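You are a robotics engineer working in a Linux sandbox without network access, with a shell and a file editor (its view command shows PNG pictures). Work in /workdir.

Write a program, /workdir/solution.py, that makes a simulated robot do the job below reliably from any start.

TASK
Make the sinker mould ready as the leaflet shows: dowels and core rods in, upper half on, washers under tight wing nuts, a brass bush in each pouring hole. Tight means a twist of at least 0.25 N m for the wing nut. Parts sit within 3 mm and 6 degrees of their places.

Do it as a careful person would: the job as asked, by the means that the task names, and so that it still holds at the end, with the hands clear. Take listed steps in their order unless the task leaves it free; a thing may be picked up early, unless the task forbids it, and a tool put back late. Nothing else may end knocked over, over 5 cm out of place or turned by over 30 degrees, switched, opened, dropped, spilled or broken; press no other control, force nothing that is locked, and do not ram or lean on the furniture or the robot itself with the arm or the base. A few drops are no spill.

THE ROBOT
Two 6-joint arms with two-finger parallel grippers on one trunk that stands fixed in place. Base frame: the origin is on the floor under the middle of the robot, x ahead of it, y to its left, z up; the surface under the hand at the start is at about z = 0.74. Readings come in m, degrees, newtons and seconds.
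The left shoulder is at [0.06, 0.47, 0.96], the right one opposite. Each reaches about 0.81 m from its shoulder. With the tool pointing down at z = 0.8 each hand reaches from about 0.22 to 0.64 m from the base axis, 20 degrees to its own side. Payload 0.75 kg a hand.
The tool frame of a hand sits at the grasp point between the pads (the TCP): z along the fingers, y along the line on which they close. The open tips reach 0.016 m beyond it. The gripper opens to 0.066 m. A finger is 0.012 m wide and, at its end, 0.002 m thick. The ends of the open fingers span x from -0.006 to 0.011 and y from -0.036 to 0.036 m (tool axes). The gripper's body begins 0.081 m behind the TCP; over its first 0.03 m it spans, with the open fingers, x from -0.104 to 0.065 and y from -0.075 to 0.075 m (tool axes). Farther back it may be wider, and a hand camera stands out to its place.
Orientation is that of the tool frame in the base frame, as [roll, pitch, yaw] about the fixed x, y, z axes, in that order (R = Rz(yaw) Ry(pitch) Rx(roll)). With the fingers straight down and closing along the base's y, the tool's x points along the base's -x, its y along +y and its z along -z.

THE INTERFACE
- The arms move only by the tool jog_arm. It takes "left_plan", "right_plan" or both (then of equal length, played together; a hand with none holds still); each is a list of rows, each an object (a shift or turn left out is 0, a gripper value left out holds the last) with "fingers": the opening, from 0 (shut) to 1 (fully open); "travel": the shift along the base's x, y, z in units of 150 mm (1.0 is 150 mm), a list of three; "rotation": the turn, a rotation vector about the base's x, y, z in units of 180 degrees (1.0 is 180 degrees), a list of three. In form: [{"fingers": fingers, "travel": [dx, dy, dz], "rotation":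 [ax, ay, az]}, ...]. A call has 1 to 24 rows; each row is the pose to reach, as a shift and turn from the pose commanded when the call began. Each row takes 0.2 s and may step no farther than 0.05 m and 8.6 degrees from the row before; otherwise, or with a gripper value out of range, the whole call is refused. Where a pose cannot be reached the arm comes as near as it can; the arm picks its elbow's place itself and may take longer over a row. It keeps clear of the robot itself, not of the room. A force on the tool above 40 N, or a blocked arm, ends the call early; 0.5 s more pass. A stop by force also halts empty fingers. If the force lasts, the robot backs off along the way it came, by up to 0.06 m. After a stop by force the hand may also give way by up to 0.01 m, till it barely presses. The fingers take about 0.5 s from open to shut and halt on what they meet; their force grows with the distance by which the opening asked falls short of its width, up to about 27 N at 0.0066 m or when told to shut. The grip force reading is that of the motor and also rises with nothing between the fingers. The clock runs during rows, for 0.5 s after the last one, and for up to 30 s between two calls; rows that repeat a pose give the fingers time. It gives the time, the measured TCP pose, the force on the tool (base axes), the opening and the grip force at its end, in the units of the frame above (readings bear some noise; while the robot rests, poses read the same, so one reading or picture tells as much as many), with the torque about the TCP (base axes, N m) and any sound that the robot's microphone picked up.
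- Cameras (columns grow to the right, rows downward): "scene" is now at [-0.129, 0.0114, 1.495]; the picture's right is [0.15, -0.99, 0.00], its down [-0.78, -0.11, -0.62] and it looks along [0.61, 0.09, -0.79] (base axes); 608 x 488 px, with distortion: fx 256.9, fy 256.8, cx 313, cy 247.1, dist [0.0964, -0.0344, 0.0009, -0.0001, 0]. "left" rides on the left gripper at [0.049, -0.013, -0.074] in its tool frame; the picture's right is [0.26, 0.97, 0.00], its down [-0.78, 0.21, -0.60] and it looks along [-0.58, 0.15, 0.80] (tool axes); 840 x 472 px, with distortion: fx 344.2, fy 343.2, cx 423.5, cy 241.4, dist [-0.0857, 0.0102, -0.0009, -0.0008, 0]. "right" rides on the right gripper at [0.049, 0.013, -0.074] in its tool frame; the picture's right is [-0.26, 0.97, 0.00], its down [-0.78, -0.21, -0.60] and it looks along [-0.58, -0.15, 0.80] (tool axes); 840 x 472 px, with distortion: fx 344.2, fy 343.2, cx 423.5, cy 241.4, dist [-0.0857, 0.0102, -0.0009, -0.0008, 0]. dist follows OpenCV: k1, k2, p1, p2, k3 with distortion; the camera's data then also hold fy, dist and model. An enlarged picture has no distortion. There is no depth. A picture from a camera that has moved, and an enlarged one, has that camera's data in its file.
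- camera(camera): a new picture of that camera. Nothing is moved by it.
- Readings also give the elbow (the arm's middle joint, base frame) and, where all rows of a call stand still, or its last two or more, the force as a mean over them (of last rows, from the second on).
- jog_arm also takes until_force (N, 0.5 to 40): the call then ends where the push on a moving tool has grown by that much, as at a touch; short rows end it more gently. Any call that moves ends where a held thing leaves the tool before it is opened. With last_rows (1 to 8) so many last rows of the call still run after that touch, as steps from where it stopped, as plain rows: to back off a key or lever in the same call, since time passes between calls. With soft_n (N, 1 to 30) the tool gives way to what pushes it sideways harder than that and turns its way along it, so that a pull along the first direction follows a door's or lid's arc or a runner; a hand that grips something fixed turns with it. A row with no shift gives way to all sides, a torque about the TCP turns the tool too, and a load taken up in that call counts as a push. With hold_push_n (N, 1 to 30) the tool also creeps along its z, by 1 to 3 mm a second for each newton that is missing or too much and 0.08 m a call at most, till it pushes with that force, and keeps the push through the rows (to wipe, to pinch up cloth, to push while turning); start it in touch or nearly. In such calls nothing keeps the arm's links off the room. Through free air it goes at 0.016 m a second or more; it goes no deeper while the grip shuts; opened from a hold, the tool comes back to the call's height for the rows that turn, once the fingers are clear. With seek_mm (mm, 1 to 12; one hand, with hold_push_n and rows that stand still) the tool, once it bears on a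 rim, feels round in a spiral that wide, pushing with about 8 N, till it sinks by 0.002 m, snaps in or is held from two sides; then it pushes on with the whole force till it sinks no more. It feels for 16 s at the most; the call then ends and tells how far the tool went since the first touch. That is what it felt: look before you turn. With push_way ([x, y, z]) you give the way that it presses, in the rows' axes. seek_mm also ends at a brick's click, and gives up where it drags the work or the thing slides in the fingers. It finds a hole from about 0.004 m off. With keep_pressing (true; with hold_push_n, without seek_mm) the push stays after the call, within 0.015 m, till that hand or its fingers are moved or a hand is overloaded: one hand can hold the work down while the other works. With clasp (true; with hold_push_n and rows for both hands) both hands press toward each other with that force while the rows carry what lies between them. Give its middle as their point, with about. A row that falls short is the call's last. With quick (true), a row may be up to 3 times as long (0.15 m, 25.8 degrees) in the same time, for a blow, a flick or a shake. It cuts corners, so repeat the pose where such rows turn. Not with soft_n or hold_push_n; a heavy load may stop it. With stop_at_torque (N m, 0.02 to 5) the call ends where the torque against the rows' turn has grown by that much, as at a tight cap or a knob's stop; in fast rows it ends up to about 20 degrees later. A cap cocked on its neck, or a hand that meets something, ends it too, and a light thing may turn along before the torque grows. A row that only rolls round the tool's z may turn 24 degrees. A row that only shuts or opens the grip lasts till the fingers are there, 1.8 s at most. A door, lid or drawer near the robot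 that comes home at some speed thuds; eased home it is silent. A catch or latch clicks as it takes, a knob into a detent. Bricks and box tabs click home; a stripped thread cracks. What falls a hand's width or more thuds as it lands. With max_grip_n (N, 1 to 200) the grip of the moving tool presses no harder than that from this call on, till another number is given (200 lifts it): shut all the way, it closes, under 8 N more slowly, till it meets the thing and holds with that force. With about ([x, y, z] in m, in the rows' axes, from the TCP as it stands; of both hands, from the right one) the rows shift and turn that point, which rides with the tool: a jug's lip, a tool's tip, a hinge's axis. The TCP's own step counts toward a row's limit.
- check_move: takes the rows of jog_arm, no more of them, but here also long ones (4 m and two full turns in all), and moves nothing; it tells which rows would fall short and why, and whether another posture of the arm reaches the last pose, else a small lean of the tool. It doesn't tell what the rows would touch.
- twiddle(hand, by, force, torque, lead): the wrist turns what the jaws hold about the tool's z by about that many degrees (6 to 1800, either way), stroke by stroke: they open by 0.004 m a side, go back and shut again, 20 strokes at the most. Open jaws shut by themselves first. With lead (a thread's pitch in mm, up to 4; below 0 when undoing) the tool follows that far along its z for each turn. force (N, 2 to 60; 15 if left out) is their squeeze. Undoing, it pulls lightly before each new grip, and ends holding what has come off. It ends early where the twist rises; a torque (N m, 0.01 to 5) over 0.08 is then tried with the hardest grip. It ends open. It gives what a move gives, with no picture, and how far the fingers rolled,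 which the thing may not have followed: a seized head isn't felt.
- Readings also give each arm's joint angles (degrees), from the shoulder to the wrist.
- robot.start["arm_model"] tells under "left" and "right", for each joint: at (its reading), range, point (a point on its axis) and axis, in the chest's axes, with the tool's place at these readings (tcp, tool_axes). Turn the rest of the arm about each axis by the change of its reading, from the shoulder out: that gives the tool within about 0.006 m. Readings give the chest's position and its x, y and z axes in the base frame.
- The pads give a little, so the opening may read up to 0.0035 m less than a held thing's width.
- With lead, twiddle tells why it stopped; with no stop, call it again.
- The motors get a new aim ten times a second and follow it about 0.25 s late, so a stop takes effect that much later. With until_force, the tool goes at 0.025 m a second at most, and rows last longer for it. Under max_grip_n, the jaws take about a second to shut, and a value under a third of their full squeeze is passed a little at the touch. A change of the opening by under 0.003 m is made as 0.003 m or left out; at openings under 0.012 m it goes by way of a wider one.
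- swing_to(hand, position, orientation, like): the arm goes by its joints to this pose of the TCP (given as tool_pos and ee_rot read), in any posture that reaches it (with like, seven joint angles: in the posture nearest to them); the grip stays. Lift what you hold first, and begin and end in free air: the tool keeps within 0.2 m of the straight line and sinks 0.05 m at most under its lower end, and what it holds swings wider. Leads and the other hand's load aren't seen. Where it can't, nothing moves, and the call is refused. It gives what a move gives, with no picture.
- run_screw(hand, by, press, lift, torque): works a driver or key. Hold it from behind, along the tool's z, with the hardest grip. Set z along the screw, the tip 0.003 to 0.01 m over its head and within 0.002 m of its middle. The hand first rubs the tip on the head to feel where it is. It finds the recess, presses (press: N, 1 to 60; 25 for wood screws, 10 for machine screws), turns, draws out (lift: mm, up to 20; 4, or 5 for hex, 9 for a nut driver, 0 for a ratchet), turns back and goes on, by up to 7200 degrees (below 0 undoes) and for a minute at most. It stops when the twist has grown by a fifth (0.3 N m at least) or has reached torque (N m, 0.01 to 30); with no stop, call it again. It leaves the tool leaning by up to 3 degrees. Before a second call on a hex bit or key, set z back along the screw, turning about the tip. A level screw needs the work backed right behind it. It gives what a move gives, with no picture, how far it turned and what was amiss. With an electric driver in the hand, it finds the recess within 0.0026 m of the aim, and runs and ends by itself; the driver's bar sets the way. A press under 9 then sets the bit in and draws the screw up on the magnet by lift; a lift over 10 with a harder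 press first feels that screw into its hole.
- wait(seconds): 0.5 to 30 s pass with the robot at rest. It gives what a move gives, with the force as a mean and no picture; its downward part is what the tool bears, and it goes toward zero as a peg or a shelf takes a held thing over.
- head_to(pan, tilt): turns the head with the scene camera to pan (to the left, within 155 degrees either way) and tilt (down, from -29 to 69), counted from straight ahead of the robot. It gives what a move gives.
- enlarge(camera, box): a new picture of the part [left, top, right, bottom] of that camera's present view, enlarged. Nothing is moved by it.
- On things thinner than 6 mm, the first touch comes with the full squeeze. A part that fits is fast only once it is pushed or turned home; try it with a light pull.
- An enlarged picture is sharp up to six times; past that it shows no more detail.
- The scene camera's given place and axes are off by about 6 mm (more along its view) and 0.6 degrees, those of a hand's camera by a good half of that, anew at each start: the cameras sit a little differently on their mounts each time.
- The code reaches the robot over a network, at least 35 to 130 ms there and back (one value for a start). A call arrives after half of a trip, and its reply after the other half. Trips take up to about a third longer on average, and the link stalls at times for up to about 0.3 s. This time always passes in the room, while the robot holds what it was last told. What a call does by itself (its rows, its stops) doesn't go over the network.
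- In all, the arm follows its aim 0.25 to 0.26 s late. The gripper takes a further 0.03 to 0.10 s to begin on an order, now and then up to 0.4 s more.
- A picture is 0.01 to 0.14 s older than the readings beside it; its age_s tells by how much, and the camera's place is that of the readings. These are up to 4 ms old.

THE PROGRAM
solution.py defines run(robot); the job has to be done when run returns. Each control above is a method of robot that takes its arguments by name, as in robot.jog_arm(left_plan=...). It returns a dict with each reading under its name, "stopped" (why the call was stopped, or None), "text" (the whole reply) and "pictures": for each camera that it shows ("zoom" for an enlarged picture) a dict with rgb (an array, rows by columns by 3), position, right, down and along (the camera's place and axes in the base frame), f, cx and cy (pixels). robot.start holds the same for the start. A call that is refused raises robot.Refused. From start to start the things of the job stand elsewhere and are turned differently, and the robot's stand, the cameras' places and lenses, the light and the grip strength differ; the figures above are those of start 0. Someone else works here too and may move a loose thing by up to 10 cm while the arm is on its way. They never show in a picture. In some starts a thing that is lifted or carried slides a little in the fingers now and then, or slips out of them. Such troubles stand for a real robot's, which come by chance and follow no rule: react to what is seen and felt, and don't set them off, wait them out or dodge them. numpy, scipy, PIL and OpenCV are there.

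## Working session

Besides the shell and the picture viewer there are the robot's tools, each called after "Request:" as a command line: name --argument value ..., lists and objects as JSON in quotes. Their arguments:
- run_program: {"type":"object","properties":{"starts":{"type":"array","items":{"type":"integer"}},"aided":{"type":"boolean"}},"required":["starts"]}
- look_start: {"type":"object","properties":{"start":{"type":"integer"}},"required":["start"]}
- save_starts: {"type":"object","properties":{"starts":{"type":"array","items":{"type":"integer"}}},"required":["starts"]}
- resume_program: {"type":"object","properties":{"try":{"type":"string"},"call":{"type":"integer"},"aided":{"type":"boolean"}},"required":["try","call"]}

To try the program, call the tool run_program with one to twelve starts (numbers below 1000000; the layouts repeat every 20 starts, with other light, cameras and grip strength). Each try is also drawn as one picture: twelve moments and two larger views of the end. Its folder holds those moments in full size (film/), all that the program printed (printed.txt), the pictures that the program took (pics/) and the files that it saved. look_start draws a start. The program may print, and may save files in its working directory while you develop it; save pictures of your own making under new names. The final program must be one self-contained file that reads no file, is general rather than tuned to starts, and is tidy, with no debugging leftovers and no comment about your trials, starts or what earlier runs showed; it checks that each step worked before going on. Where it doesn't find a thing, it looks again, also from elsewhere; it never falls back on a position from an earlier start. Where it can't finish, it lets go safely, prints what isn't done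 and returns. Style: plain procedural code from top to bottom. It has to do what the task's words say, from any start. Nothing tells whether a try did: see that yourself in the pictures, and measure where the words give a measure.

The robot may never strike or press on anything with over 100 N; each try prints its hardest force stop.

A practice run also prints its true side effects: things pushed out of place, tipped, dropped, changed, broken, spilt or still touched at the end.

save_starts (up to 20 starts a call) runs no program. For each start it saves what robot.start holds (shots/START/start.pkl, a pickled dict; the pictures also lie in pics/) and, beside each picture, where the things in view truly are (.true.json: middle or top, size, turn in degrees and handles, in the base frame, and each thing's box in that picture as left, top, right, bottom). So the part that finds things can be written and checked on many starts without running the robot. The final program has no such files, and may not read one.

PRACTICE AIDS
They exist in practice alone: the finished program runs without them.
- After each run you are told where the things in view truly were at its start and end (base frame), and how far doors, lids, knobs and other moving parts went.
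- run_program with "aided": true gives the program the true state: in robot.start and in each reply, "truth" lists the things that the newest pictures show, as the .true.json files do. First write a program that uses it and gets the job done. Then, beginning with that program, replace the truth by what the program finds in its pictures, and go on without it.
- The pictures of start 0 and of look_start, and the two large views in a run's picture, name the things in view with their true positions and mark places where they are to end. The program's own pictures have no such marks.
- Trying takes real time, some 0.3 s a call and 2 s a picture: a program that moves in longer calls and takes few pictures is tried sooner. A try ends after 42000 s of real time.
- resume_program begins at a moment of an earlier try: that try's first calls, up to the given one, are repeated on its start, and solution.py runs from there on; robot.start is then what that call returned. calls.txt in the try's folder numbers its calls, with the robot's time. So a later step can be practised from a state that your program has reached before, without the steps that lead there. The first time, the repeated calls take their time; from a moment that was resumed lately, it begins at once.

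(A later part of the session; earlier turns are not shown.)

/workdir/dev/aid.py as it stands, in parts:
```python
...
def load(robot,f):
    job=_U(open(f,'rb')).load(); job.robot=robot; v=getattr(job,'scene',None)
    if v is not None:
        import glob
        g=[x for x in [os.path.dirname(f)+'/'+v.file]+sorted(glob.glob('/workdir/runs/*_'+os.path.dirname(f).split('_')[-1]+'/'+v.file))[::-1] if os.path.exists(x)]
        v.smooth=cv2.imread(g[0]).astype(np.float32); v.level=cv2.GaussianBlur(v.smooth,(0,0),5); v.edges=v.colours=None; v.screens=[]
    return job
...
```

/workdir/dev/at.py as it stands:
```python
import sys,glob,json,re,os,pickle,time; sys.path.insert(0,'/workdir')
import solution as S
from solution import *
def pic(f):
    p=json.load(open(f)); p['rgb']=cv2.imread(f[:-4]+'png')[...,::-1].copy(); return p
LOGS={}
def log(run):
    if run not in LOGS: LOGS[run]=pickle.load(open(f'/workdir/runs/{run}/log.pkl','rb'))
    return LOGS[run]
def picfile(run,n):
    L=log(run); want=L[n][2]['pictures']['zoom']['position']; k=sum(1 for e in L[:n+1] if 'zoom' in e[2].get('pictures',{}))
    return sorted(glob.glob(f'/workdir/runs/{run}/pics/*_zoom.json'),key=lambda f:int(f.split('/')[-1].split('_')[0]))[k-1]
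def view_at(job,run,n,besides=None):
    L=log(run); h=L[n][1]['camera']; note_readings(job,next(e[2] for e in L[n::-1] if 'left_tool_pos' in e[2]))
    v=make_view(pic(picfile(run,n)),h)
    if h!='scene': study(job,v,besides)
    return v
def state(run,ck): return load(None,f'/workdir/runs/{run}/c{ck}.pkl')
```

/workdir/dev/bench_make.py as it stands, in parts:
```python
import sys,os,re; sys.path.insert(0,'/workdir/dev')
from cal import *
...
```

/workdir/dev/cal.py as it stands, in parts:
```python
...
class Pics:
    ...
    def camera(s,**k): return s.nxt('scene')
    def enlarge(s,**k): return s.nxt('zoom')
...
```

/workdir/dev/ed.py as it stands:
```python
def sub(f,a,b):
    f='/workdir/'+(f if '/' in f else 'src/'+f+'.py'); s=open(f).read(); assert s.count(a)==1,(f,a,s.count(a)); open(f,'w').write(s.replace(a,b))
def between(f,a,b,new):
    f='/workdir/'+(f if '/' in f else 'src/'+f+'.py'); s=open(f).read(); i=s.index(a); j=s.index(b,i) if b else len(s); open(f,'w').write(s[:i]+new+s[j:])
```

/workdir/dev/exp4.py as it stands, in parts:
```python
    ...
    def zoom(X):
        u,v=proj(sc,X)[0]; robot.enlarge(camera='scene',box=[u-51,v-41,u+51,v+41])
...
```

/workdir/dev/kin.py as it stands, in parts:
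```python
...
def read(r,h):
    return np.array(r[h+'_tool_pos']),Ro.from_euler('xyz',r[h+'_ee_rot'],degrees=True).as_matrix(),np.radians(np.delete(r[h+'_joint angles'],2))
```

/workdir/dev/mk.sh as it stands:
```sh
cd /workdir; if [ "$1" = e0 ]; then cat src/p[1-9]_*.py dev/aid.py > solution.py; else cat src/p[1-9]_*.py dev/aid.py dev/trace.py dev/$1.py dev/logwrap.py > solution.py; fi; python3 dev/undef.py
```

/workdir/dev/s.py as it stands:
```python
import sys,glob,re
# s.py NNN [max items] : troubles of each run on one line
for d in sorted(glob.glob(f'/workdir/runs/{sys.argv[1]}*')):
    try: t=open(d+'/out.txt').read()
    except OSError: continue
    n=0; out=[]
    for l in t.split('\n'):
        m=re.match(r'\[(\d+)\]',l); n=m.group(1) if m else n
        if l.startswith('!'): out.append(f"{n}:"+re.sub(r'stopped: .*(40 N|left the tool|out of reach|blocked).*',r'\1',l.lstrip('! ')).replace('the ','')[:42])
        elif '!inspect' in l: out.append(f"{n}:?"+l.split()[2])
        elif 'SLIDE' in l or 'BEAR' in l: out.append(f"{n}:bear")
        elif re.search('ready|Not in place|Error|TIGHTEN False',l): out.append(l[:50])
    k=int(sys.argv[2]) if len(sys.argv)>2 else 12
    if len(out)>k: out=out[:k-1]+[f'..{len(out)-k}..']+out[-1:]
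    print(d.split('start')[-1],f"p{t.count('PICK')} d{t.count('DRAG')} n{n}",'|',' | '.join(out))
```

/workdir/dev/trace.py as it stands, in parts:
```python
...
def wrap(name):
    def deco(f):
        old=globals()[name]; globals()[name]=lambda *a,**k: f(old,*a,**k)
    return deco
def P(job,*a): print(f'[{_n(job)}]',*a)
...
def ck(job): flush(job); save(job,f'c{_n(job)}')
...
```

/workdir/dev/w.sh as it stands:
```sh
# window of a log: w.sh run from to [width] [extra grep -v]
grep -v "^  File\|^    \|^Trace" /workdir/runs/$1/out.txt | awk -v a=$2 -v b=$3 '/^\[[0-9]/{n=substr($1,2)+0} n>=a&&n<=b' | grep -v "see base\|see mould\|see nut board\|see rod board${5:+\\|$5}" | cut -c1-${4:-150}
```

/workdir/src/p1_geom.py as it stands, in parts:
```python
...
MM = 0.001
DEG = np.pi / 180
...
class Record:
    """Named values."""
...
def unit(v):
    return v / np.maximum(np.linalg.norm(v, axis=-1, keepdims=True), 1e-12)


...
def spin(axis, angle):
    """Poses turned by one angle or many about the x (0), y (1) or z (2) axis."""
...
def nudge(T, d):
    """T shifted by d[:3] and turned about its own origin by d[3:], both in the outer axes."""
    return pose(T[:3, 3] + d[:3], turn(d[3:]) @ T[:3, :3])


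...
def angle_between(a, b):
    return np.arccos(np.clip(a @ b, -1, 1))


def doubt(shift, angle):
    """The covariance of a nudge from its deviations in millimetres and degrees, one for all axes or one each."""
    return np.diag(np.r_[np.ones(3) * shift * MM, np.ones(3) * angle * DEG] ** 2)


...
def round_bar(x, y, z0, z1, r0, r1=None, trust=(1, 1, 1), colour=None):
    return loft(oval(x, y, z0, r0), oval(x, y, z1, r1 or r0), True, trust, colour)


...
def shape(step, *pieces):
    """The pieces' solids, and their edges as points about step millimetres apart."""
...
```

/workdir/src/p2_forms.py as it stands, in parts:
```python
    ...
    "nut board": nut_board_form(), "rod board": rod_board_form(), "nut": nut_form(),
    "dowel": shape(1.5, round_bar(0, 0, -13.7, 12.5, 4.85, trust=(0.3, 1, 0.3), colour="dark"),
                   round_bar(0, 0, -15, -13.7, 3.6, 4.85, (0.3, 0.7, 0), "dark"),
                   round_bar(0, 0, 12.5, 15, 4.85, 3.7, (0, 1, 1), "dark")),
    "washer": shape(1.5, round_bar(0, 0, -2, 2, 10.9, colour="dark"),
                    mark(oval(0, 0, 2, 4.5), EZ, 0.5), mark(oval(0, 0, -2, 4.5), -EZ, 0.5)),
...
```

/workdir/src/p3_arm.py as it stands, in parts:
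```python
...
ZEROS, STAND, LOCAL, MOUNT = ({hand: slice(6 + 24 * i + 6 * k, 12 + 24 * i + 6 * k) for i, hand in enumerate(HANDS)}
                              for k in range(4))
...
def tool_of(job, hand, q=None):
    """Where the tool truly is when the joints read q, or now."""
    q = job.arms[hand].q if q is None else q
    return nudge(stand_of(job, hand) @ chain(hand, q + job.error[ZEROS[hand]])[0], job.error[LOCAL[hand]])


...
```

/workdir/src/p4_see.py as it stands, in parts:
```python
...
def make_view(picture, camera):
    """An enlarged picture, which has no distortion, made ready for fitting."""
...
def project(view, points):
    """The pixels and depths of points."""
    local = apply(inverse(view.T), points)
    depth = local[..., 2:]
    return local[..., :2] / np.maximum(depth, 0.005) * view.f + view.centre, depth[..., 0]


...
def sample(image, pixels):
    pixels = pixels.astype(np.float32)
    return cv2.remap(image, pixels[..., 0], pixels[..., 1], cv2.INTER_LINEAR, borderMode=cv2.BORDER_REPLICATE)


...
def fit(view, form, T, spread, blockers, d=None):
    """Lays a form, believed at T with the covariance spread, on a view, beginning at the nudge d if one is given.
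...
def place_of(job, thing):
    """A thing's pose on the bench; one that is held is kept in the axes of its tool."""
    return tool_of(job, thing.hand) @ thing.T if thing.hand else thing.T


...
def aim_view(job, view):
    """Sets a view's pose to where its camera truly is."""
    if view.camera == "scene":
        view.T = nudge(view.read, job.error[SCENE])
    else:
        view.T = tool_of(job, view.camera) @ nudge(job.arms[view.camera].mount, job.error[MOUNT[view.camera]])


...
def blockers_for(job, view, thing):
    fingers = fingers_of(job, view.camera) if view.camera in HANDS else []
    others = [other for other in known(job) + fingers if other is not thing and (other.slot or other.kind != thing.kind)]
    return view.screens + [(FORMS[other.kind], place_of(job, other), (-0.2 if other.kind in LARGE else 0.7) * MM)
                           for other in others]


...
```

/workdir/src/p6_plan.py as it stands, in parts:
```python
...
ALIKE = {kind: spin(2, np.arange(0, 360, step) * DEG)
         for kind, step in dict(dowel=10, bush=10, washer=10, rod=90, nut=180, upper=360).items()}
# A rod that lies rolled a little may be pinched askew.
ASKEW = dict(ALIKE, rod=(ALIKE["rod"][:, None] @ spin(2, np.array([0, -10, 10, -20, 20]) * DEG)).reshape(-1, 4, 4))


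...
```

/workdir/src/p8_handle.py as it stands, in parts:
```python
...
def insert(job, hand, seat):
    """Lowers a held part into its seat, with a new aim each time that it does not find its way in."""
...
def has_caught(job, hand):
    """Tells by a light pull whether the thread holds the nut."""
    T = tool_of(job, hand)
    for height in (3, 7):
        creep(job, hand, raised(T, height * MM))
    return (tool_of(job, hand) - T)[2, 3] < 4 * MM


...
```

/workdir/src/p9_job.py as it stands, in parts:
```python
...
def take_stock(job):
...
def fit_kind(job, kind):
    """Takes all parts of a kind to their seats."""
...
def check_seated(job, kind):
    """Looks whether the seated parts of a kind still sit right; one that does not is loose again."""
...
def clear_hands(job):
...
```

View /workdir/m.png

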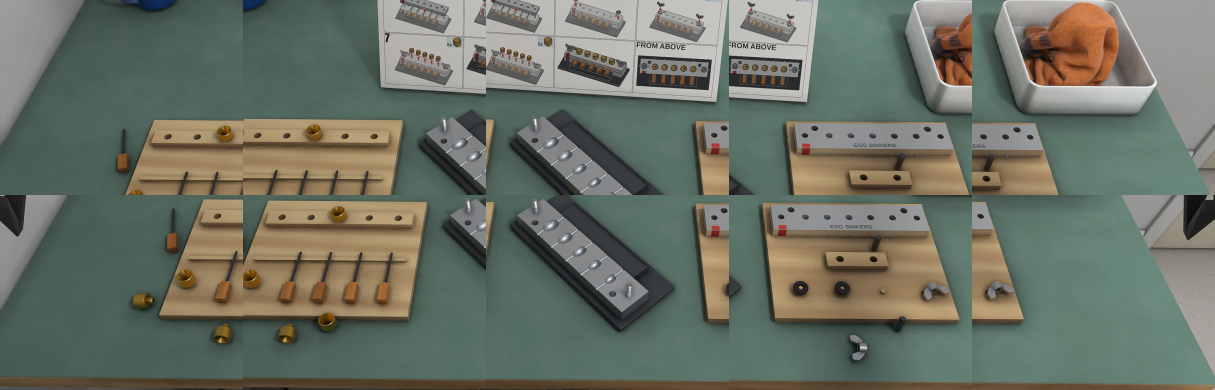

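```bash
cd /workdir && cat dev/logwrap.py; sed -n '454,458p' runs/037_start118/calls.txt | cut -c1-120; ls runs/037_start123/c*.pkl runs/037_start116/c*.pkl runs/037_start122/c*.pkl | sed 's/.*start//' | tr '\n' ' '; head -3 runs/036_start111/calls.txt | cut -c1-100; grep -n "PICK upper\|PICK nut\|PICK dowel" runs/037_start{116,122,123}/out.txt | cut -c1-120
```

```text
class _Logged:
    def __init__(s, robot):
        s._r = robot; s.start = robot.start; s.Refused = robot.Refused; s._log = []; s._n = 0
        s._add('start', {}, robot.start)
    def _add(s, n, k, r):
        d = {a: b for a, b in r.items() if a != 'pictures'}
        d['pictures'] = {c: {a: b for a, b in p.items() if a != 'rgb'} for c, p in r.get('pictures', {}).items()}
        s._log.append((n, k, d))
    def note(s, **k): s._log.append(('note', k, {}))
    def __getattr__(s, n):
        def f(**k):
            r = getattr(s._r, n)(**k); s._n += 1; s._add(n, k, r); return r
        return f
_run = run
def run(robot):
    import pickle, sys, traceback, contextlib
    w = _Logged(robot)
    with open('out.txt', 'w', buffering=1) as f, contextlib.redirect_stdout(f):
        try: _run(w)
        except Exception: traceback.print_exc(file=f)
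        finally: pickle.dump(w._log, open('log.pkl', 'wb'))
454 602.9 s jog_arm
455 605.1 s jog_arm
456 605.2 s enlarge
457 610.8 s jog_arm
458 612.2 s jog_arm
116/c1.pkl 116/c1015.pkl 116/c1042.pkl 116/c106.pkl 116/c1071.pkl 116/c1146.pkl 116/c1179.pkl 116/c1206.pkl 116/c1241.pkl 116/c1275.pkl 116/c128.pkl 116/c1307.pkl 116/c141.pkl 116/c153.pkl 116/c186.pkl 116/c214.pkl 116/c256.pkl 116/c292.pkl 116/c320.pkl 116/c354.pkl 116/c393.pkl 116/c439.pkl 116/c496.pkl 116/c528.pkl 116/c585.pkl 116/c613.pkl 116/c646.pkl 116/c723.pkl 116/c74.pkl 116/c749.pkl 116/c784.pkl 116/c785.pkl 116/c788.pkl 116/c877.pkl 116/c880.pkl 116/c92.pkl 116/c943.pkl 116/c946.pkl 116/c963.pkl 116/c967.pkl 116/c970.pkl 122/c1.pkl 122/c1057.pkl 122/c1060.pkl 122/c107.pkl 122/c1121.pkl 122/c1124.pkl 122/c1233.pkl 122/c1236.pkl 122/c127.pkl 122/c141.pkl 122/c161.pkl 122/c174.pkl 122/c208.pkl 122/c237.pkl 122/c278.pkl 122/c313.pkl 122/c351.pkl 122/c382.pkl 122/c408.pkl 122/c445.pkl 122/c460.pkl 122/c477.pkl 122/c498.pkl 122/c525.pkl 122/c550.pkl 122/c576.pkl 122/c619.pkl 122/c649.pkl 122/c671.pkl 122/c715.pkl 122/c741.pkl 122/c75.pkl 122/c772.pkl 122/c850.pkl 122/c866.pkl 122/c89.pkl 122/c898.pkl 122/c933.pkl 122/c934.pkl 122/c938.pkl 122/c994.pkl 122/c997.pkl 123/c1.pkl 123/c1018.pkl 123/c1063.pkl 123/c113.pkl 123/c127.pkl 123/c139.pkl 123/c168.pkl 123/c191.pkl 123/c224.pkl 123/c255.pkl 123/c289.pkl 123/c326.pkl 123/c358.pkl 123/c397.pkl 123/c411.pkl 123/c427.pkl 123/c430.pkl 123/c447.pkl 123/c464.pkl 123/c515.pkl 123/c544.pkl 123/c567.pkl 123/c596.pkl 123/c625.pkl 123/c660.pkl 123/c736.pkl 123/c74.pkl 123/c762.pkl 123/c791.pkl 123/c872.pkl 123/c903.pkl 123/c94.pkl 123/c951.pkl 123/c985.pkl 1 1.1 s head_to
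2 2.2 s jog_arm
3 3.0 s swing_to
runs/037_start116/out.txt:51:[153] PICK dowel#4 [468.6, -373.7, 767.2] up [-0.0, 0.03, 1.0] right grip 36 cost 0.3/0.0
runs/037_start116/out.txt:75:[186] PICK dowel#3 [415.8, -283.9, 749.5] up [0.04, 1.0, 0.05] right grip 25 cost 9.5/5.5
runs/037_start116/out.txt:87:[214] PICK dowel#3 [401.0, -119.8, 744.8] up [-1.0, 0.0, -0.0] right grip 25 cost 5.5/1.4
runs/037_start116/out.txt:237:[439] PICK upper#10 [606.7, -277.2, 760.2] up [0.0, 0.01, 1.0] right grip 15 cost 1.5/0.8
runs/037_start116/out.txt:339:[585] PICK nut#13 [530.0, -355.0, 760.4] up [0.03, 1.0, 0.0] right grip 20 cost 31.2/0.0
runs/037_start116/out.txt:349:[613] PICK nut#13 [400.3, 94.1, 796.5] up [-0.04, 0.03, 1.0] left grip 0 cost 0.5/0.1
runs/037_start116/out.txt:412:[723] PICK nut#14 [404.1, -344.2, 748.6] up [0.01, 1.0, -0.08] right grip 21 cost 33.0/0.4
runs/037_start116/out.txt:422:[749] PICK nut#14 [403.1, -10.3, 796.8] up [-0.04, -0.02, 1.0] right grip 0 cost 2.3/1.9
runs/037_start116/out.txt:538:[1015] PICK nut#14 [424.6, -57.7, 795.5] up [-0.08, 0.99, -0.06] right grip 22 cost 39.8/2
runs/037_start116/out.txt:548:[1042] PICK nut#14 [402.1, -9.1, 798.0] up [-0.02, 0.01, 1.0] right grip 0 cost 2.8/1.4
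runs/037_start122/out.txt:57:[174] PICK dowel#4 [366.9, -211.9, 754.7] up [0.02, 0.01, 1.0] right grip 36 cost 0.2/0.1
runs/037_start122/out.txt:81:[208] PICK dowel#3 [491.8, -123.1, 766.8] up [0.01, -0.01, 1.0] right grip 29 cost 3.8/1.3
runs/037_start122/out.txt:236:[445] PICK upper#10 [553.4, -183.7, 760.7] up [0.0, 0.0, 1.0] right grip 18 cost 9.0/0.6
runs/037_start122/out.txt:273:[498] PICK upper#10 [491.4, -360.3, 748.6] up [-0.0, 0.0, 1.0] right grip 19 cost 7.5/0.0
runs/037_start122/out.txt:283:[525] PICK upper#10 [472.0, -440.5, 748.5] up [0.0, 0.0, 1.0] right grip 21 cost 2.4/0.1
runs/037_start122/out.txt:293:[550] PICK upper#10 [450.9, -360.0, 748.4] up [0.0, -0.0, 1.0] right grip 21 cost 2.7/0.1
runs/037_start122/out.txt:303:[576] PICK upper#10 [451.2, -450.3, 748.4] up [0.0, -0.0, 1.0] right grip 23 cost 2.8/0.4
runs/037_start122/out.txt:389:[715] PICK nut#14 [333.0, -157.1, 749.1] up [-0.03, 1.0, -0.02] right grip 21 cost 31.6/0.
runs/037_start122/out.txt:399:[741] PICK nut#14 [333.2, 69.6, 795.7] up [-0.05, -0.12, 0.99] left grip 0 cost 2.7/2.3
runs/037_start122/out.txt:468:[866] PICK nut#13 [363.3, -276.7, 748.0] up [-0.24, 0.97, -0.03] right grip 21 cost 39.3/7
runs/037_start122/out.txt:480:[898] PICK nut#13 [332.9, 35.1, 798.0] up [-0.03, -0.0, 1.0] left grip 0 cost 0.9/0.1
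runs/037_start123/out.txt:45:[139] PICK dowel#4 [685.6, -267.8, 755.4] up [0.01, -0.01, 1.0] right grip 31 cost 3.3/1.5
runs/037_start123/out.txt:67:[168] PICK dowel#3 [663.0, -290.6, 741.1] up [0.01, 1.0, 0.02] right grip 81 cost 15.2/4.3
runs/037_start123/out.txt:77:[191] PICK dowel#3 [380.7, -119.0, 744.9] up [-1.0, 0.0, 0.0] left grip 46 cost 5.5/2.6
runs/037_start123/out.txt:223:[397] PICK upper#10 [599.1, -223.3, 760.3] up [-0.0, 0.01, 1.0] right grip 10 cost 2.3/0.9
runs/037_start123/out.txt:271:[464] PICK upper#10 [460.0, -470.3, 748.0] up [0.0, -0.0, 1.0] right grip 10 cost 1.7/0.4
runs/037_start123/out.txt:355:[596] PICK nut#13 [537.5, -321.0, 759.6] up [0.07, 1.0, 0.01] right grip 20 cost 31.3/0.1
runs/037_start123/out.txt:366:[625] PICK nut#13 [404.9, 71.6, 798.8] up [-0.03, 0.06, 1.0] left grip 0 cost 0.6/0.2
runs/037_start123/out.txt:431:[736] PICK nut#14 [404.0, -226.2, 748.7] up [-0.04, 1.0, 0.04] right grip 20 cost 32.9/0.1
runs/037_start123/out.txt:441:[762] PICK nut#14 [402.4, 2.7, 797.2] up [-0.03, 0.0, 1.0] right grip 0 cost 2.5/2.1
```

```bash
cd /workdir && cat > dev/res.py <<'E'
def resumed(robot,cases):
    def t(run,ck): return float(open(f'/workdir/runs/{run}/calls.txt').read().split('\n')[ck-1].split()[1])
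    c=min(cases,key=lambda c:abs(t(*c[:2])-robot.start['time'])); print('RESUMED',c[:2],robot.start['time'],t(*c[:2]))
    return load(robot,f'/workdir/runs/{c[0]}/c{c[1]}.pkl'),c[2]
def carry_on(job,f,n=3):
    for i in range(n):
        try: f(job); return
        except (Trouble,job.robot.Refused) as e: print(e)
        clear_hands(job); take_stock(job)
E
cat dev/res.py > dev/e13.py; cat >> dev/e13.py <<'E'
def sharp(job,hand,th):
    p=job.robot.camera(camera=hand)['pictures'][hand]; T=tool_of(job,hand)@nudge(job.arms[hand].mount,job.error[MOUNT[hand]])
    m,d=project(Record(T=T,f=p['f'],centre=np.array([p['cx'],p['cy']])),place_of(job,th)[:3,3]); h=max(40,p['f']*.02/d)
    try: job.robot.enlarge(camera=hand,box=[*(m-(h*1.3,h)),*(m+(h*1.3,h))]); ck(job); P(job,'SHARP',job.things.index(th),m,h)
    except job.robot.Refused as e: print(e)
def dowels(job):
    @wrap('follow_up')
    def _(old,job,view,th,*a):
        f=old(job,view,th,*a)
        if th.kind=='dowel' and view.camera!='scene': sharp(job,view.camera,th)
        return f
    fit_kind(job,'dowel'); check_seated(job,'dowel')
def run(robot):
    job,f=resumed(robot,[('037_start118',511,lambda j:fit_kind(j,'upper')),('037_start122',898,lambda j:fit_kind(j,'nut')),
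        ('037_start116',749,lambda j:fit_kind(j,'nut')),('037_start123',139,dowels),('037_start123',397,lambda j:fit_kind(j,'upper')),('037_start116',186,dowels)])
    carry_on(job,f)
E
bash dev/mk.sh e13
```

```text
(no output)
```

Request:
resume_program --try "037_start123" --call 139 --aided true

```text
start 123: the program ran to its end; ended at 377 s after 146 calls; force stops 0; side effects: none; picture: runs/038_start123/film.png
truly, at the start (base frame, m): sinker mould base middle [0.529, 0.058, 0.77], turned -90.0 degrees; core rod middle [0.509, 0.48, 0.758], turned -16.0 degrees; brass sprue bush middle [0.424, 0.432, 0.751], turned -97.0 degrees; core rod middle [0.5, 0.406, 0.758], turned -92.0 degrees; brass sprue bush middle [0.409, 0.394, 0.751], turned 88.0 degrees; core rod middle [0.498, 0.36, 0.758], turned -92.0 degrees; brass sprue bush middle [0.609, 0.356, 0.765], turned -92.0 degrees; core rod middle [0.497, 0.314, 0.758], turned -92.0 degrees; brass sprue bush middle [0.608, 0.31, 0.765], turned -92.0 degrees; core rod middle [0.43, 0.51, 0.758], turned 36.0 degrees; brass sprue bush middle [0.557, 0.519, 0.751], turned -177.0 degrees; upper mould half middle [0.605, -0.225, 0.76], turned -90.0 degrees; steel dowel middle [0.666, -0.29, 0.745], turned 90.0 degrees; thick washer middle [0.475, -0.135, 0.761], turned -90.0 degrees; steel dowel middle [0.692, -0.269, 0.755], turned -62.0 degrees; thick washer middle [0.475, -0.195, 0.761], turned -90.0 degrees
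truly, at the end (base frame, m): sinker mould base middle [0.392, 0.05, 0.77], turned -92.0 degrees; brass sprue bush middle [0.424, 0.432, 0.751], turned -97.0 degrees; brass sprue bush middle [0.409, 0.394, 0.751], turned 88.0 degrees; core rod middle [0.498, 0.36, 0.758], turned -92.0 degrees; core rod middle [0.497, 0.314, 0.758], turned -92.0 degrees; upper mould half middle [0.605, -0.225, 0.76], turned -90.0 degrees; thick washer middle [0.475, -0.135, 0.761], turned -90.0 degrees; steel dowel middle [0.422, -0.04, 0.772], turned -12.0 degrees; thick washer middle [0.475, -0.195, 0.761], turned -90.0 degrees; wing nut middle [0.41, -0.227, 0.748], turned 71.0 degrees; wing nut middle [0.545, -0.322, 0.76], turned -14.0 degrees; mould nut board middle [0.54, -0.225, 0.751], turned -90.0 degrees; sinker mould leaflet middle [0.803, 0.095, 0.873], turned -86.0 degrees; mould rod board middle [0.544, 0.358, 0.751], turned -92.0 degrees
```

Request:
resume_program --try "037_start118" --call 511 --aided true

```text
start 118: the program ran to its end; ended at 716 s after 44 calls; force stops 1, the hardest at 40 N; side effects: none; picture: runs/039_start118/film.png
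truly, at the start (base frame, m): sinker mould base middle [0.439, -0.023, 0.77], turned -143.0 degrees; core rod middle [0.482, 0.113, 0.746], turned 105.0 degrees; brass sprue bush middle [0.37, 0.341, 0.763], turned 0.0 degrees; core rod middle [0.466, 0.416, 0.758], turned -24.0 degrees; brass sprue bush middle [0.42, 0.177, 0.763], turned -153.0 degrees; core rod middle [0.394, 0.265, 0.758], turned -90.0 degrees; brass sprue bush middle [0.505, 0.265, 0.765], turned -90.0 degrees; core rod middle [0.394, 0.219, 0.758], turned -90.0 degrees; brass sprue bush middle [0.372, 0.388, 0.763], turned 174.0 degrees; core rod middle [0.315, 0.208, 0.746], turned 175.0 degrees; brass sprue bush middle [0.472, 0.182, 0.763], turned -68.0 degrees; upper mould half middle [0.307, -0.422, 0.755], turned -83.0 degrees; steel dowel middle [0.493, -0.352, 0.767], turned -12.0 degrees; thick washer middle [0.375, -0.235, 0.761], turned -90.0 degrees; steel dowel middle [0.463, -0.352, 0.767], turned 167.0 degrees; thick washer middle [0.375, -0.295, 0.761], turned -90.0 degrees
truly, at the end (base frame, m): sinker mould base middle [0.354, -0.018, 0.77], turned -123.0 degrees; core rod middle [0.321, -0.077, 0.772], turned -123.0 degrees; brass sprue bush middle [0.37, 0.341, 0.763], turned 1.0 degrees; core rod middle [0.357, -0.019, 0.772], turned -123.0 degrees; brass sprue bush middle [0.42, 0.177, 0.763], turned -152.0 degrees; core rod middle [0.396, 0.037, 0.772], turned -123.0 degrees; brass sprue bush middle [0.505, 0.265, 0.765], turned -90.0 degrees; core rod middle [0.378, 0.008, 0.772], turned -123.0 degrees; brass sprue bush middle [0.372, 0.388, 0.763], turned 175.0 degrees; core rod middle [0.341, -0.049, 0.772], turned -123.0 degrees; brass sprue bush middle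 [0.472, 0.182, 0.763], turned -68.0 degrees; upper mould half middle [0.37, -0.027, 0.78], turned -123.0 degrees; steel dowel middle [0.333, -0.11, 0.772], turned 171.0 degrees; thick washer middle [0.375, -0.235, 0.761], turned -90.0 degrees; steel dowel middle [0.431, 0.039, 0.772], turned 81.0 degrees; thick washer middle [0.375, -0.295, 0.761], turned -90.0 degrees
```

Request:
resume_program --try "037_start122" --call 898 --aided true

```text
start 122: the program ran to its end; ended at 1350 s after 118 calls; force stops 1, the hardest at 40 N; side effects: none; picture: runs/040_start122/film.png
truly, at the start (base frame, m): sinker mould base middle [0.462, 0.138, 0.77], turned 39.0 degrees; core rod middle [0.521, 0.541, 0.758], turned 91.0 degrees; brass sprue bush middle [0.435, 0.595, 0.751], turned -56.0 degrees; core rod middle [0.448, 0.463, 0.758], turned -90.0 degrees; brass sprue bush middle [0.521, 0.498, 0.763], turned -88.0 degrees; core rod middle [0.448, 0.417, 0.758], turned -90.0 degrees; brass sprue bush middle [0.559, 0.418, 0.765], turned -90.0 degrees; core rod middle [0.449, 0.371, 0.758], turned -90.0 degrees; brass sprue bush middle [0.527, 0.332, 0.763], turned 7.0 degrees; core rod middle [0.449, 0.325, 0.758], turned -90.0 degrees; brass sprue bush middle [0.6, 0.542, 0.763], turned -67.0 degrees; upper mould half middle [0.555, -0.175, 0.76], turned -90.0 degrees; steel dowel middle [0.368, -0.205, 0.755], turned -1.0 degrees; thick washer middle [0.425, -0.085, 0.761], turned -90.0 degrees; steel dowel middle [0.492, -0.115, 0.767], turned 84.0 degrees; thick washer middle [0.425, -0.145, 0.761], turned -90.0 degrees
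truly, at the end (base frame, m): sinker mould base middle [0.347, 0.094, 0.77], turned 91.0 degrees; core rod middle [0.342, 0.162, 0.772], turned 90.0 degrees; brass sprue bush middle [0.435, 0.595, 0.751], turned -56.0 degrees; core rod middle [0.343, 0.026, 0.772], turned 90.0 degrees; brass sprue bush middle [0.521, 0.498, 0.763], turned -88.0 degrees; core rod middle [0.342, 0.095, 0.772], turned 91.0 degrees; brass sprue bush middle [0.559, 0.418, 0.765], turned -90.0 degrees; core rod middle [0.342, 0.061, 0.772], turned 91.0 degrees; brass sprue bush middle [0.526, 0.332, 0.763], turned 7.0 degrees; core rod middle [0.342, 0.128, 0.772], turned 90.0 degrees; upper mould half middle [0.329, 0.095, 0.78], turned 91.0 degrees; steel dowel middle [0.315, 0.005, 0.772], turned -82.0 degrees; thick washer middle [0.33, -0.012, 0.79], turned -80.0 degrees; wing nut middle [0.331, -0.012, 0.803], turned -105.0 degrees; wing nut middle [0.328, 0.2, 0.803], turned 63.0 degrees; mould nut board middle [0.491, -0.174, 0.751], turned -90.0 degrees
```

```bash
cd /workdir; ls runs | tail -5; python3 dev/s.py 038; python3 dev/s.py 039; python3 dev/s.py 040; grep -h "CAUGHT\|TIGHTEN\|RESUMED" runs/040*/out.txt | cut -c1-160; grep -h "SHARP\|RESUMED\|SEATED" runs/038*/out.txt | cut -c1-100
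```

```text
037_start124
037_start125
038_start123
039_start118
040_start122
123 p3 d0 n145 | 
118 p1 d0 n44 | 
122 p1 d0 n118 | 
RESUMED ('037_start122', 898) 1158.8 1158.8
[32] CAUGHT [-0.8, -0.1, 2.8] [-0.5  0.   3.4] [ -8.3  12.1 -12.2]
[115] TIGHTEN True [0.36, 0.55, 0.48, 0.57, 0.6, 0.08]
RESUMED ('037_start123', 139) 216.9 216.9
[5] SHARP 4 [406.26  64.46] 52.34988714276436
[9] SHARP 4 [409.43 128.64] 60.48223375092602
[19] SHARP 4 [417.   182.95] 65.08790201734615
[24] SHARP 4 [417.03 182.94] 64.97951692524713
[31] SHARP 4 [417.24 182.76] 64.94750736889247
[43] SHARP 4 [416.87 185.5 ] 64.95187488189379
[48] SHARP 4 [395.36  76.96] 58.67042732686301
[48] SEATED dowel#4 [0.2, 0.2, 0.1] 0.2
[52] SHARP 3 [428.15 175.07] 45.9094421941342
[56] SHARP 3 [426.58 189.38] 57.06683760708889
[66] SHARP 3 [416.88 194.8 ] 69.15933224061014
[71] SHARP 3 [417.01 195.06] 69.15800098625348
[81] SHARP 3 [424.   169.04] 51.26862730297638
[88] SHARP 3 [428.79  62.2 ] 59.48972758737197
[92] SHARP 3 [431.1  132.36] 66.0539702292076
[104] SHARP 3 [407.22 189.45] 70.25507222778832
[109] SHARP 3 [407.31 189.6 ] 70.24423924446761
[116] SHARP 3 [407.4  189.86] 70.12066406922955
[136] SHARP 3 [391.82 225.62] 50.89691410923836
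[136] SEATED dowel#3 [0.0, 0.2, 0.9] 0.7
[140] SHARP 3 [408.85 129.39] 49.66465677768722
[140] SEATED dowel#3 [0.0, 0.1, 1.7] 0.8
[145] SHARP 4 [417.71 117.19] 49.14845493077067
[145] SEATED dowel#4 [0.0, -0.1, 0.5] 0.3
```

```bash
cd /workdir && sed -i 's/return (tool_of(job, hand) - T)\[2, 3\] < 4 \* MM/return (tool_of(job, hand) - T)[2, 3] < 4.6 * MM/' src/p8_handle.py && cat > /tmp/c.py <<'E'
import sys; sys.path.insert(0,'/workdir/dev')
from at import *
run='038_start123'; L=log(run); ims=[]
print(len(glob.glob(f'runs/{run}/pics/*zoom.json')),sum('zoom' in e[2].get('pictures',{}) for e in L))
def pf(n):
    k=sum(1 for e in L[n+1:] if 'zoom' in e[2].get('pictures',{}))
    return sorted(glob.glob(f'/workdir/runs/{run}/pics/*_zoom.json'),key=lambda f:int(f.split('/')[-1].split('_')[0]))[-k-1]
for n in (9,19,48,56,66,81,92,104,136,140):
    p=pic(pf(n)); im=p['rgb']; h,w=im.shape[:2]; im=im[:,(w-h)//2+40:(w+h)//2-40]; im=(255*(im/255)**.55).astype(np.uint8)
    im=cv2.resize(im,(260,300),interpolation=cv2.INTER_AREA); cv2.putText(im,str(n),(4,16),0,.5,(255,255,0)); ims.append(im[...,::-1])
print(p['rgb'].shape,p['f'],[ (t['centre'],t['tilt']) for t in L[140][2]['truth'] if 'dowel' in t['name']])
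cv2.imwrite('/workdir/m.png',np.vstack([np.hstack(ims[i:i+5]) for i in range(0,len(ims),5)]))
E
python3 /tmp/c.py
```

```text
41 41
(475, 840, 3) 1582.1 [([0.427, 0.138, 0.772], 180), ([0.422, -0.04, 0.772], 0)]
```

View /workdir/m.png

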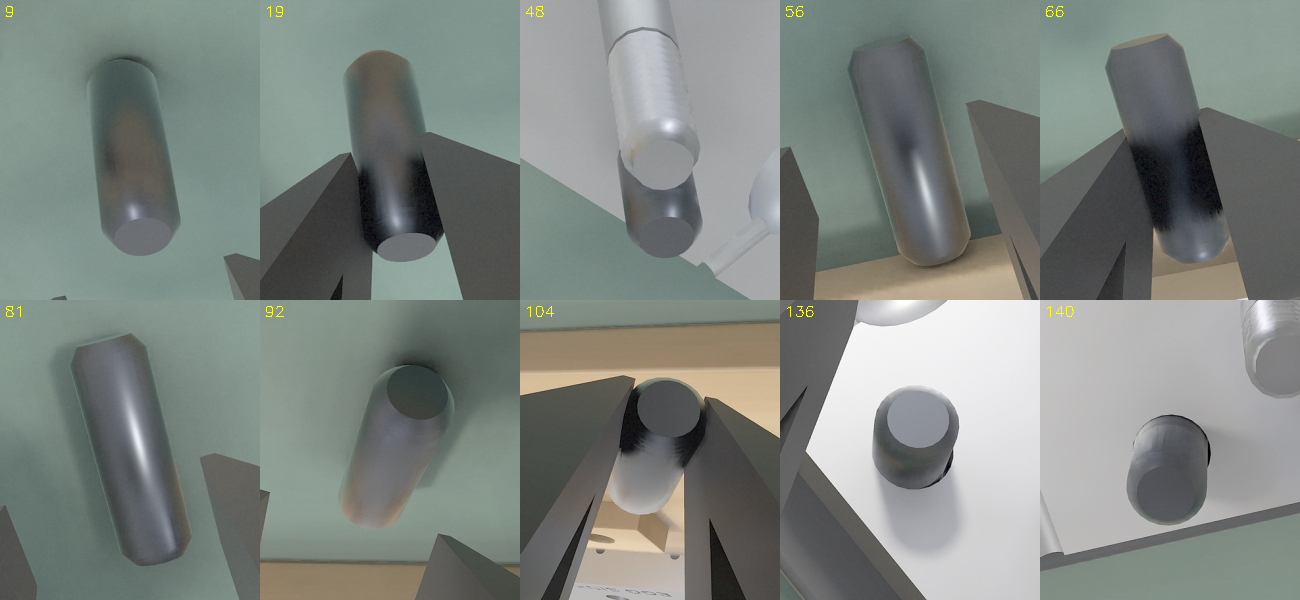

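```bash
cd /workdir && cat > /tmp/c.py <<'E'
import sys; sys.path.insert(0,'/workdir/dev')
from at import *
from scipy.optimize import least_squares
run='038_start123'; L=log(run); ims=[]
def dform(a,ra,b,rb,r=4.85,h=15): return shape(.5, round_bar(0, 0, -h+a, h-b, r, trust=(0.0, 1, 0.0), colour="dark"),round_bar(0, 0, -h, -h+a, ra, r, (1, 1, 0), "dark"),round_bar(0, 0, h-b, h, r, rb, (0, 1, 1), "dark"))
for n,i in ((56,3),(81,3),(66,3),(19,4)):
    job=state(run,n); th=job.things[i]; v=make_view(pic(picfile(run,n)),L[n][1]['camera']); aim_view(job,v); T=place_of(job,th)
    f=fit(v,dform(2,3.6,2,3.6),T,doubt(1,2),blockers_for(job,v,th)); T=f.T
    # unwrap: sample the picture in the plane through the axis that faces the camera
    z=T[:3,2]; e=unit(v.T[:3,3]-T[:3,3]); s=unit(np.cross(z,e)); print(n,'view angle to axis',angle_between(z,e)/DEG,f.support)
    g=np.stack(np.meshgrid(np.arange(-18,18,1/18),np.arange(-7,7,1/18)),-1)*MM
    P=T[:3,3]+g[...,:1]*z+g[...,1:]*s; im=sample(pic(picfile(run,n))['rgb'],project(v,P)[0]); im=(255*(im/255)**.5).astype(np.uint8)
    for k in range(-17,18): cv2.line(im,((k+18)*18,0),((k+18)*18,12 if k%5 else 26),(255,255,0))
    ims.append(im[...,::-1])
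cv2.imwrite('/workdir/m.png',np.vstack([np.hstack(ims[:2]),np.hstack(ims[2:])]))
E
python3 /tmp/c.py
```

```text
56 view angle to axis 104.6775269414476 0.8031099064501862
81 view angle to axis 97.80664885109005 0.8154840239186337
66 view angle to axis 105.20917026747144 0.8167161594007819
19 view angle to axis 53.31373593147639 0.8188611516519821
```

View /workdir/m.png

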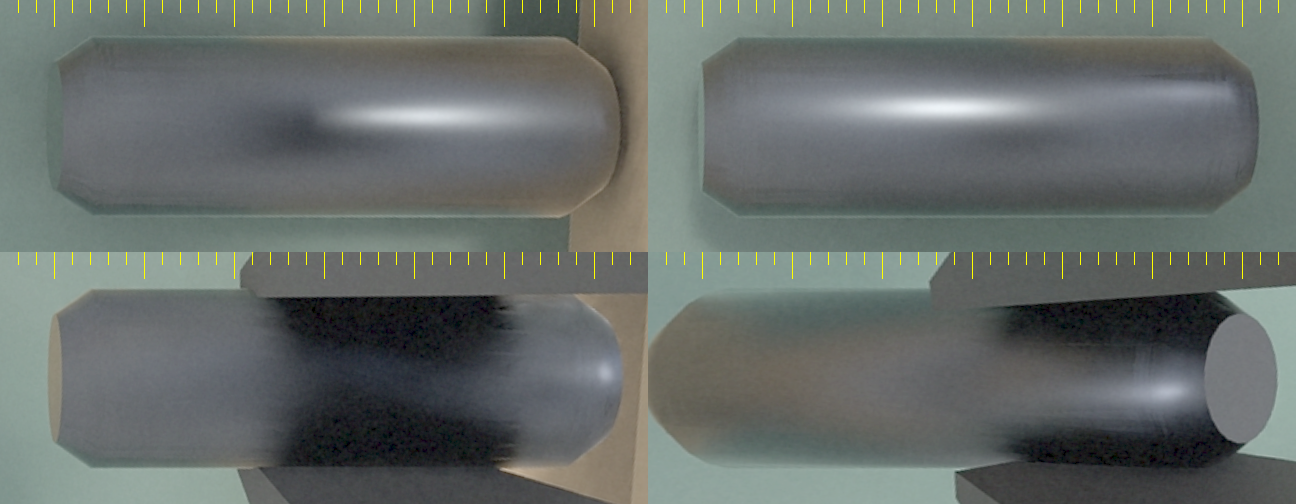

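```bash
cd /workdir && cat dev/bench.sh; tail -3 /tmp/dowel.txt | cut -c1-200; python3 - <<'E'
import sys; sys.path.insert(0,'dev')
from ed import *
between('p2_forms','    "dowel": shape(1.5','    "washer": shape','''    "dowel": shape(1.5, round_bar(0, 0, -13, 13, 4.9, trust=(0.3, 1, 0.3), colour="dark"),
                   *[round_bar(0, 0, 13 * end, 15 * end, 4.9, 3.5, (0, 1, 0.8), "dark") for end in (-1, 1)]),
''')
sub('p6_plan','''# A rod that lies rolled a little may be pinched askew.
ASKEW = dict(ALIKE, rod=(ALIKE["rod"][:, None] @ spin(2, np.array([0, -10, 10, -20, 20]) * DEG)).reshape(-1, 4, 4))
''','''# A rod that lies rolled a little may be pinched askew, and either end of a dowel may become its top.
ASKEW = dict(ALIKE, rod=(ALIKE["rod"][:, None] @ spin(2, np.array([0, -10, 10, -20, 20]) * DEG)).reshape(-1, 4, 4),
             dowel=np.vstack([ALIKE["dowel"], ALIKE["dowel"] @ spin(0, np.pi)]))
''')
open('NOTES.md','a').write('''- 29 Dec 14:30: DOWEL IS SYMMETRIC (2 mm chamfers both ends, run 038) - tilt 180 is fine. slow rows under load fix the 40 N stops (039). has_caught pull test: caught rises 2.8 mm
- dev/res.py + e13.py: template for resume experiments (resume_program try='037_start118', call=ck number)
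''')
E
bash dev/w.sh 037_start122 445 620 150 "misfit\|jaws" | grep -v "see rod\|see dowel\|SEATED rod\|SEATED dowel" | head -60
```

```text
cd /workdir; (python3 dev/bench.py $1 0 > /tmp/a.txt 2>&1 & python3 dev/bench.py $1 1 > /tmp/b.txt 2>&1; wait); cat /tmp/a.txt /tmp/b.txt | sort > /tmp/$1.txt
114/k5 dowel ok 3/132 (0, 94.0, -0.0) s0.77 m0.74 
115/k0 dowel ok 1/-77 (0, -63.0, -0.2) s0.82 m0.51 
115/k4 dowel ok 1/-7 (0, 66.0, -0.0) s0.78 m0.75 
[445] PICK upper#10 [553.4, -183.7, 760.7] up [0.0, 0.0, 1.0] right grip 18 cost 9.0/0.6
[449]   see upper  0.83 w190 [0.2, 0.1, 0.0, -0.1, -0.1, 0.1] err[-1.3, -8.6, 0.7] tilt 0/0
[451]   see upper  0.83 w174 [0.1, -0.1, -0.1, 0.0, 0.1, -0.0] err[-1.2, -8.7, 0.7] tilt 0/0
[459]   see upper held 0.83 w120 [-0.1, 0.1, 0.1, -1.2, -0.1, 0.1] err[-0.8, -8.8, 1.2] tilt 2/2
[459] SET DOWN [470.0, -430.0, 748.0] [0. 0. 1.] q [  8.  30. 109.  -7.  36.  42.]
!! the right arm stopped: stopped in row 5 (right hand): the force on the tool passed its limit at 40 N (the readings are from after the stop); the co
[460] CLEAR
[463]   see upper held 0.81 w119 [-0.0, -0.0, 0.0, 0.1, -0.1, -0.0] err[-1.4, -8.0, 0.8] tilt 5/5
[463] SET DOWN [490.0, -360.0, 748.0] [0. 0. 1.] q [ 16.  34. 102.  -3.  38.  17.]
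[466]   see upper held 0.84 w118 [-0.0, 0.0, -0.1, -0.1, 0.1, 0.0] err[-3.1, -7.9, 0.8] tilt 0/0
[476]   see upper  0.83 w189 [0.1, -0.4, 0.4, -0.1, 0.1, -0.1] err[-3.2, -7.7, 0.4] tilt 0/0
[488]   see upper  0.83 w315 [-0.3, -0.4, 0.1, -0.1, -0.2, 0.1] err[-3.4, -8.2, 0.6] tilt 0/0
[488] SURVEY doubts []
[498] PICK upper#10 [491.4, -360.3, 748.6] up [-0.0, 0.0, 1.0] right grip 19 cost 7.5/0.0
[501]   see upper  0.84 w191 [0.1, 0.1, 0.1, 0.1, 0.2, -0.0] err[-3.4, -8.2, 0.7] tilt 0/0
[503]   see upper  0.83 w140 [-0.1, 0.0, 0.1, 0.1, -0.0, -0.0] err[-3.5, -8.1, 0.7] tilt 0/0
[512]   see upper held 0.83 w113 [-0.1, 0.1, 0.1, -0.0, -0.1, 0.1] err[-3.1, -8.6, 0.9] tilt 0/0
[512] SET DOWN [470.0, -440.0, 748.0] [0. 0. 1.] q [  5.  32. 105.   1.  42.   2.]
[515]   see upper held 0.83 w113 [-0.0, -0.0, 0.0, 0.0, 0.0, 0.0] err[-4.0, -7.7, 0.8] tilt 0/0
[525]   see upper  0.83 w192 [0.0, -0.2, 0.5, -0.0, 0.1, -0.1] err[-4.0, -7.5, 0.5] tilt 0/0
[525] PICK upper#10 [472.0, -440.5, 748.5] up [0.0, 0.0, 1.0] right grip 21 cost 2.4/0.1
[527]   see upper  0.83 w175 [0.0, 0.1, 0.0, 0.1, 0.1, 0.0] err[-4.0, -7.5, 0.5] tilt 0/0
[529]   see upper  0.83 w120 [0.1, -0.2, -0.1, -0.0, -0.1, 0.0] err[-3.9, -7.7, 0.4] tilt 0/0
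[537]   see upper held 0.82 w100 [0.2, 0.0, 0.1, 0.4, -0.2, 0.0] err[-3.9, -7.6, 1.2] tilt 4/4
[537] SET DOWN [450.0, -360.0, 748.0] [0. 0. 1.] q [ 15.  35. 100.   4.  51.  11.]
[540]   see upper held 0.83 w100 [0.0, 0.0, -0.0, 0.1, -0.0, 0.0] err[-3.6, -8.0, 0.2] tilt 0/0
[550]   see upper  0.82 w174 [0.2, -0.4, 0.4, 0.0, 0.2, -0.3] err[-3.1, -8.0, 0.4] tilt 0/0
[550] PICK upper#10 [450.9, -360.0, 748.4] up [0.0, -0.0, 1.0] right grip 21 cost 2.7/0.1
[552]   see upper  0.82 w174 [-0.2, -0.0, -0.0, 0.1, 0.1, -0.0] err[-3.3, -8.0, 0.4] tilt 0/0
[554]   see upper  0.82 w118 [0.2, 0.1, -0.2, -0.2, -0.2, 0.1] err[-3.1, -7.9, 0.2] tilt 0/0
[563]   see upper held 0.83 w95 [0.4, 0.0, -0.1, 0.6, -0.2, -0.1] err[-2.7, -7.5, 0.7] tilt 3/3
[563] SET DOWN [450.0, -450.0, 748.0] [0. 0. 1.] q [  3.  33. 103.   2.  49.   0.]
[566]   see upper held 0.83 w95 [0.0, 0.0, -0.0, -0.0, -0.0, 0.0] err[-4.6, -7.7, 0.6] tilt 0/0
[576]   see upper  0.82 w170 [0.2, -0.3, 0.4, 0.0, 0.2, -0.1] err[-4.8, -8.3, 0.4] tilt 0/0
[576] PICK upper#10 [451.2, -450.3, 748.4] up [0.0, -0.0, 1.0] right grip 23 cost 2.8/0.4
[578]   see upper  0.83 w146 [0.0, 0.3, 0.0, -0.3, -0.0, 0.1] err[-4.8, -7.9, 0.4] tilt 0/0
[580]   see upper  0.83 w109 [0.1, 0.0, -0.2, 0.0, -0.0, 0.0] err[-4.7, -7.9, 0.1] tilt 0/0
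[588]   see upper held 0.83 w91 [0.5, 0.1, 0.1, 0.1, -0.2, -0.2] err[-3.8, -7.6, 0.0] tilt 3/3
[588] INSERT [0.0, 18.0, 40.0]
[591]   see upper held 0.80 w90 [-0.0, -0.0, 0.0, 0.3, -0.1, 0.1] err[1.8, -6.5, 0.0] tilt 1/1
[597]   see upper held 0.80 w90 [-0.1, -0.0, 0.0, 0.2, 0.1, 0.1] err[1.9, -6.3, 0.3] tilt 1/1
[619]   see upper  0.83 w128 [0.4, 0.3, 0.5, 0.0, 0.4, -0.3] err[1.8, -7.2, 0.5] tilt 0/0
[619] SEATED upper#10 [0.3, -0.4, 0.5] 0.4
[619] PICK washer#12 [424.8, -92.4, 761.5] up [0.03, -0.03, 1.0] right grip 7 cost 0.7/0.3
```

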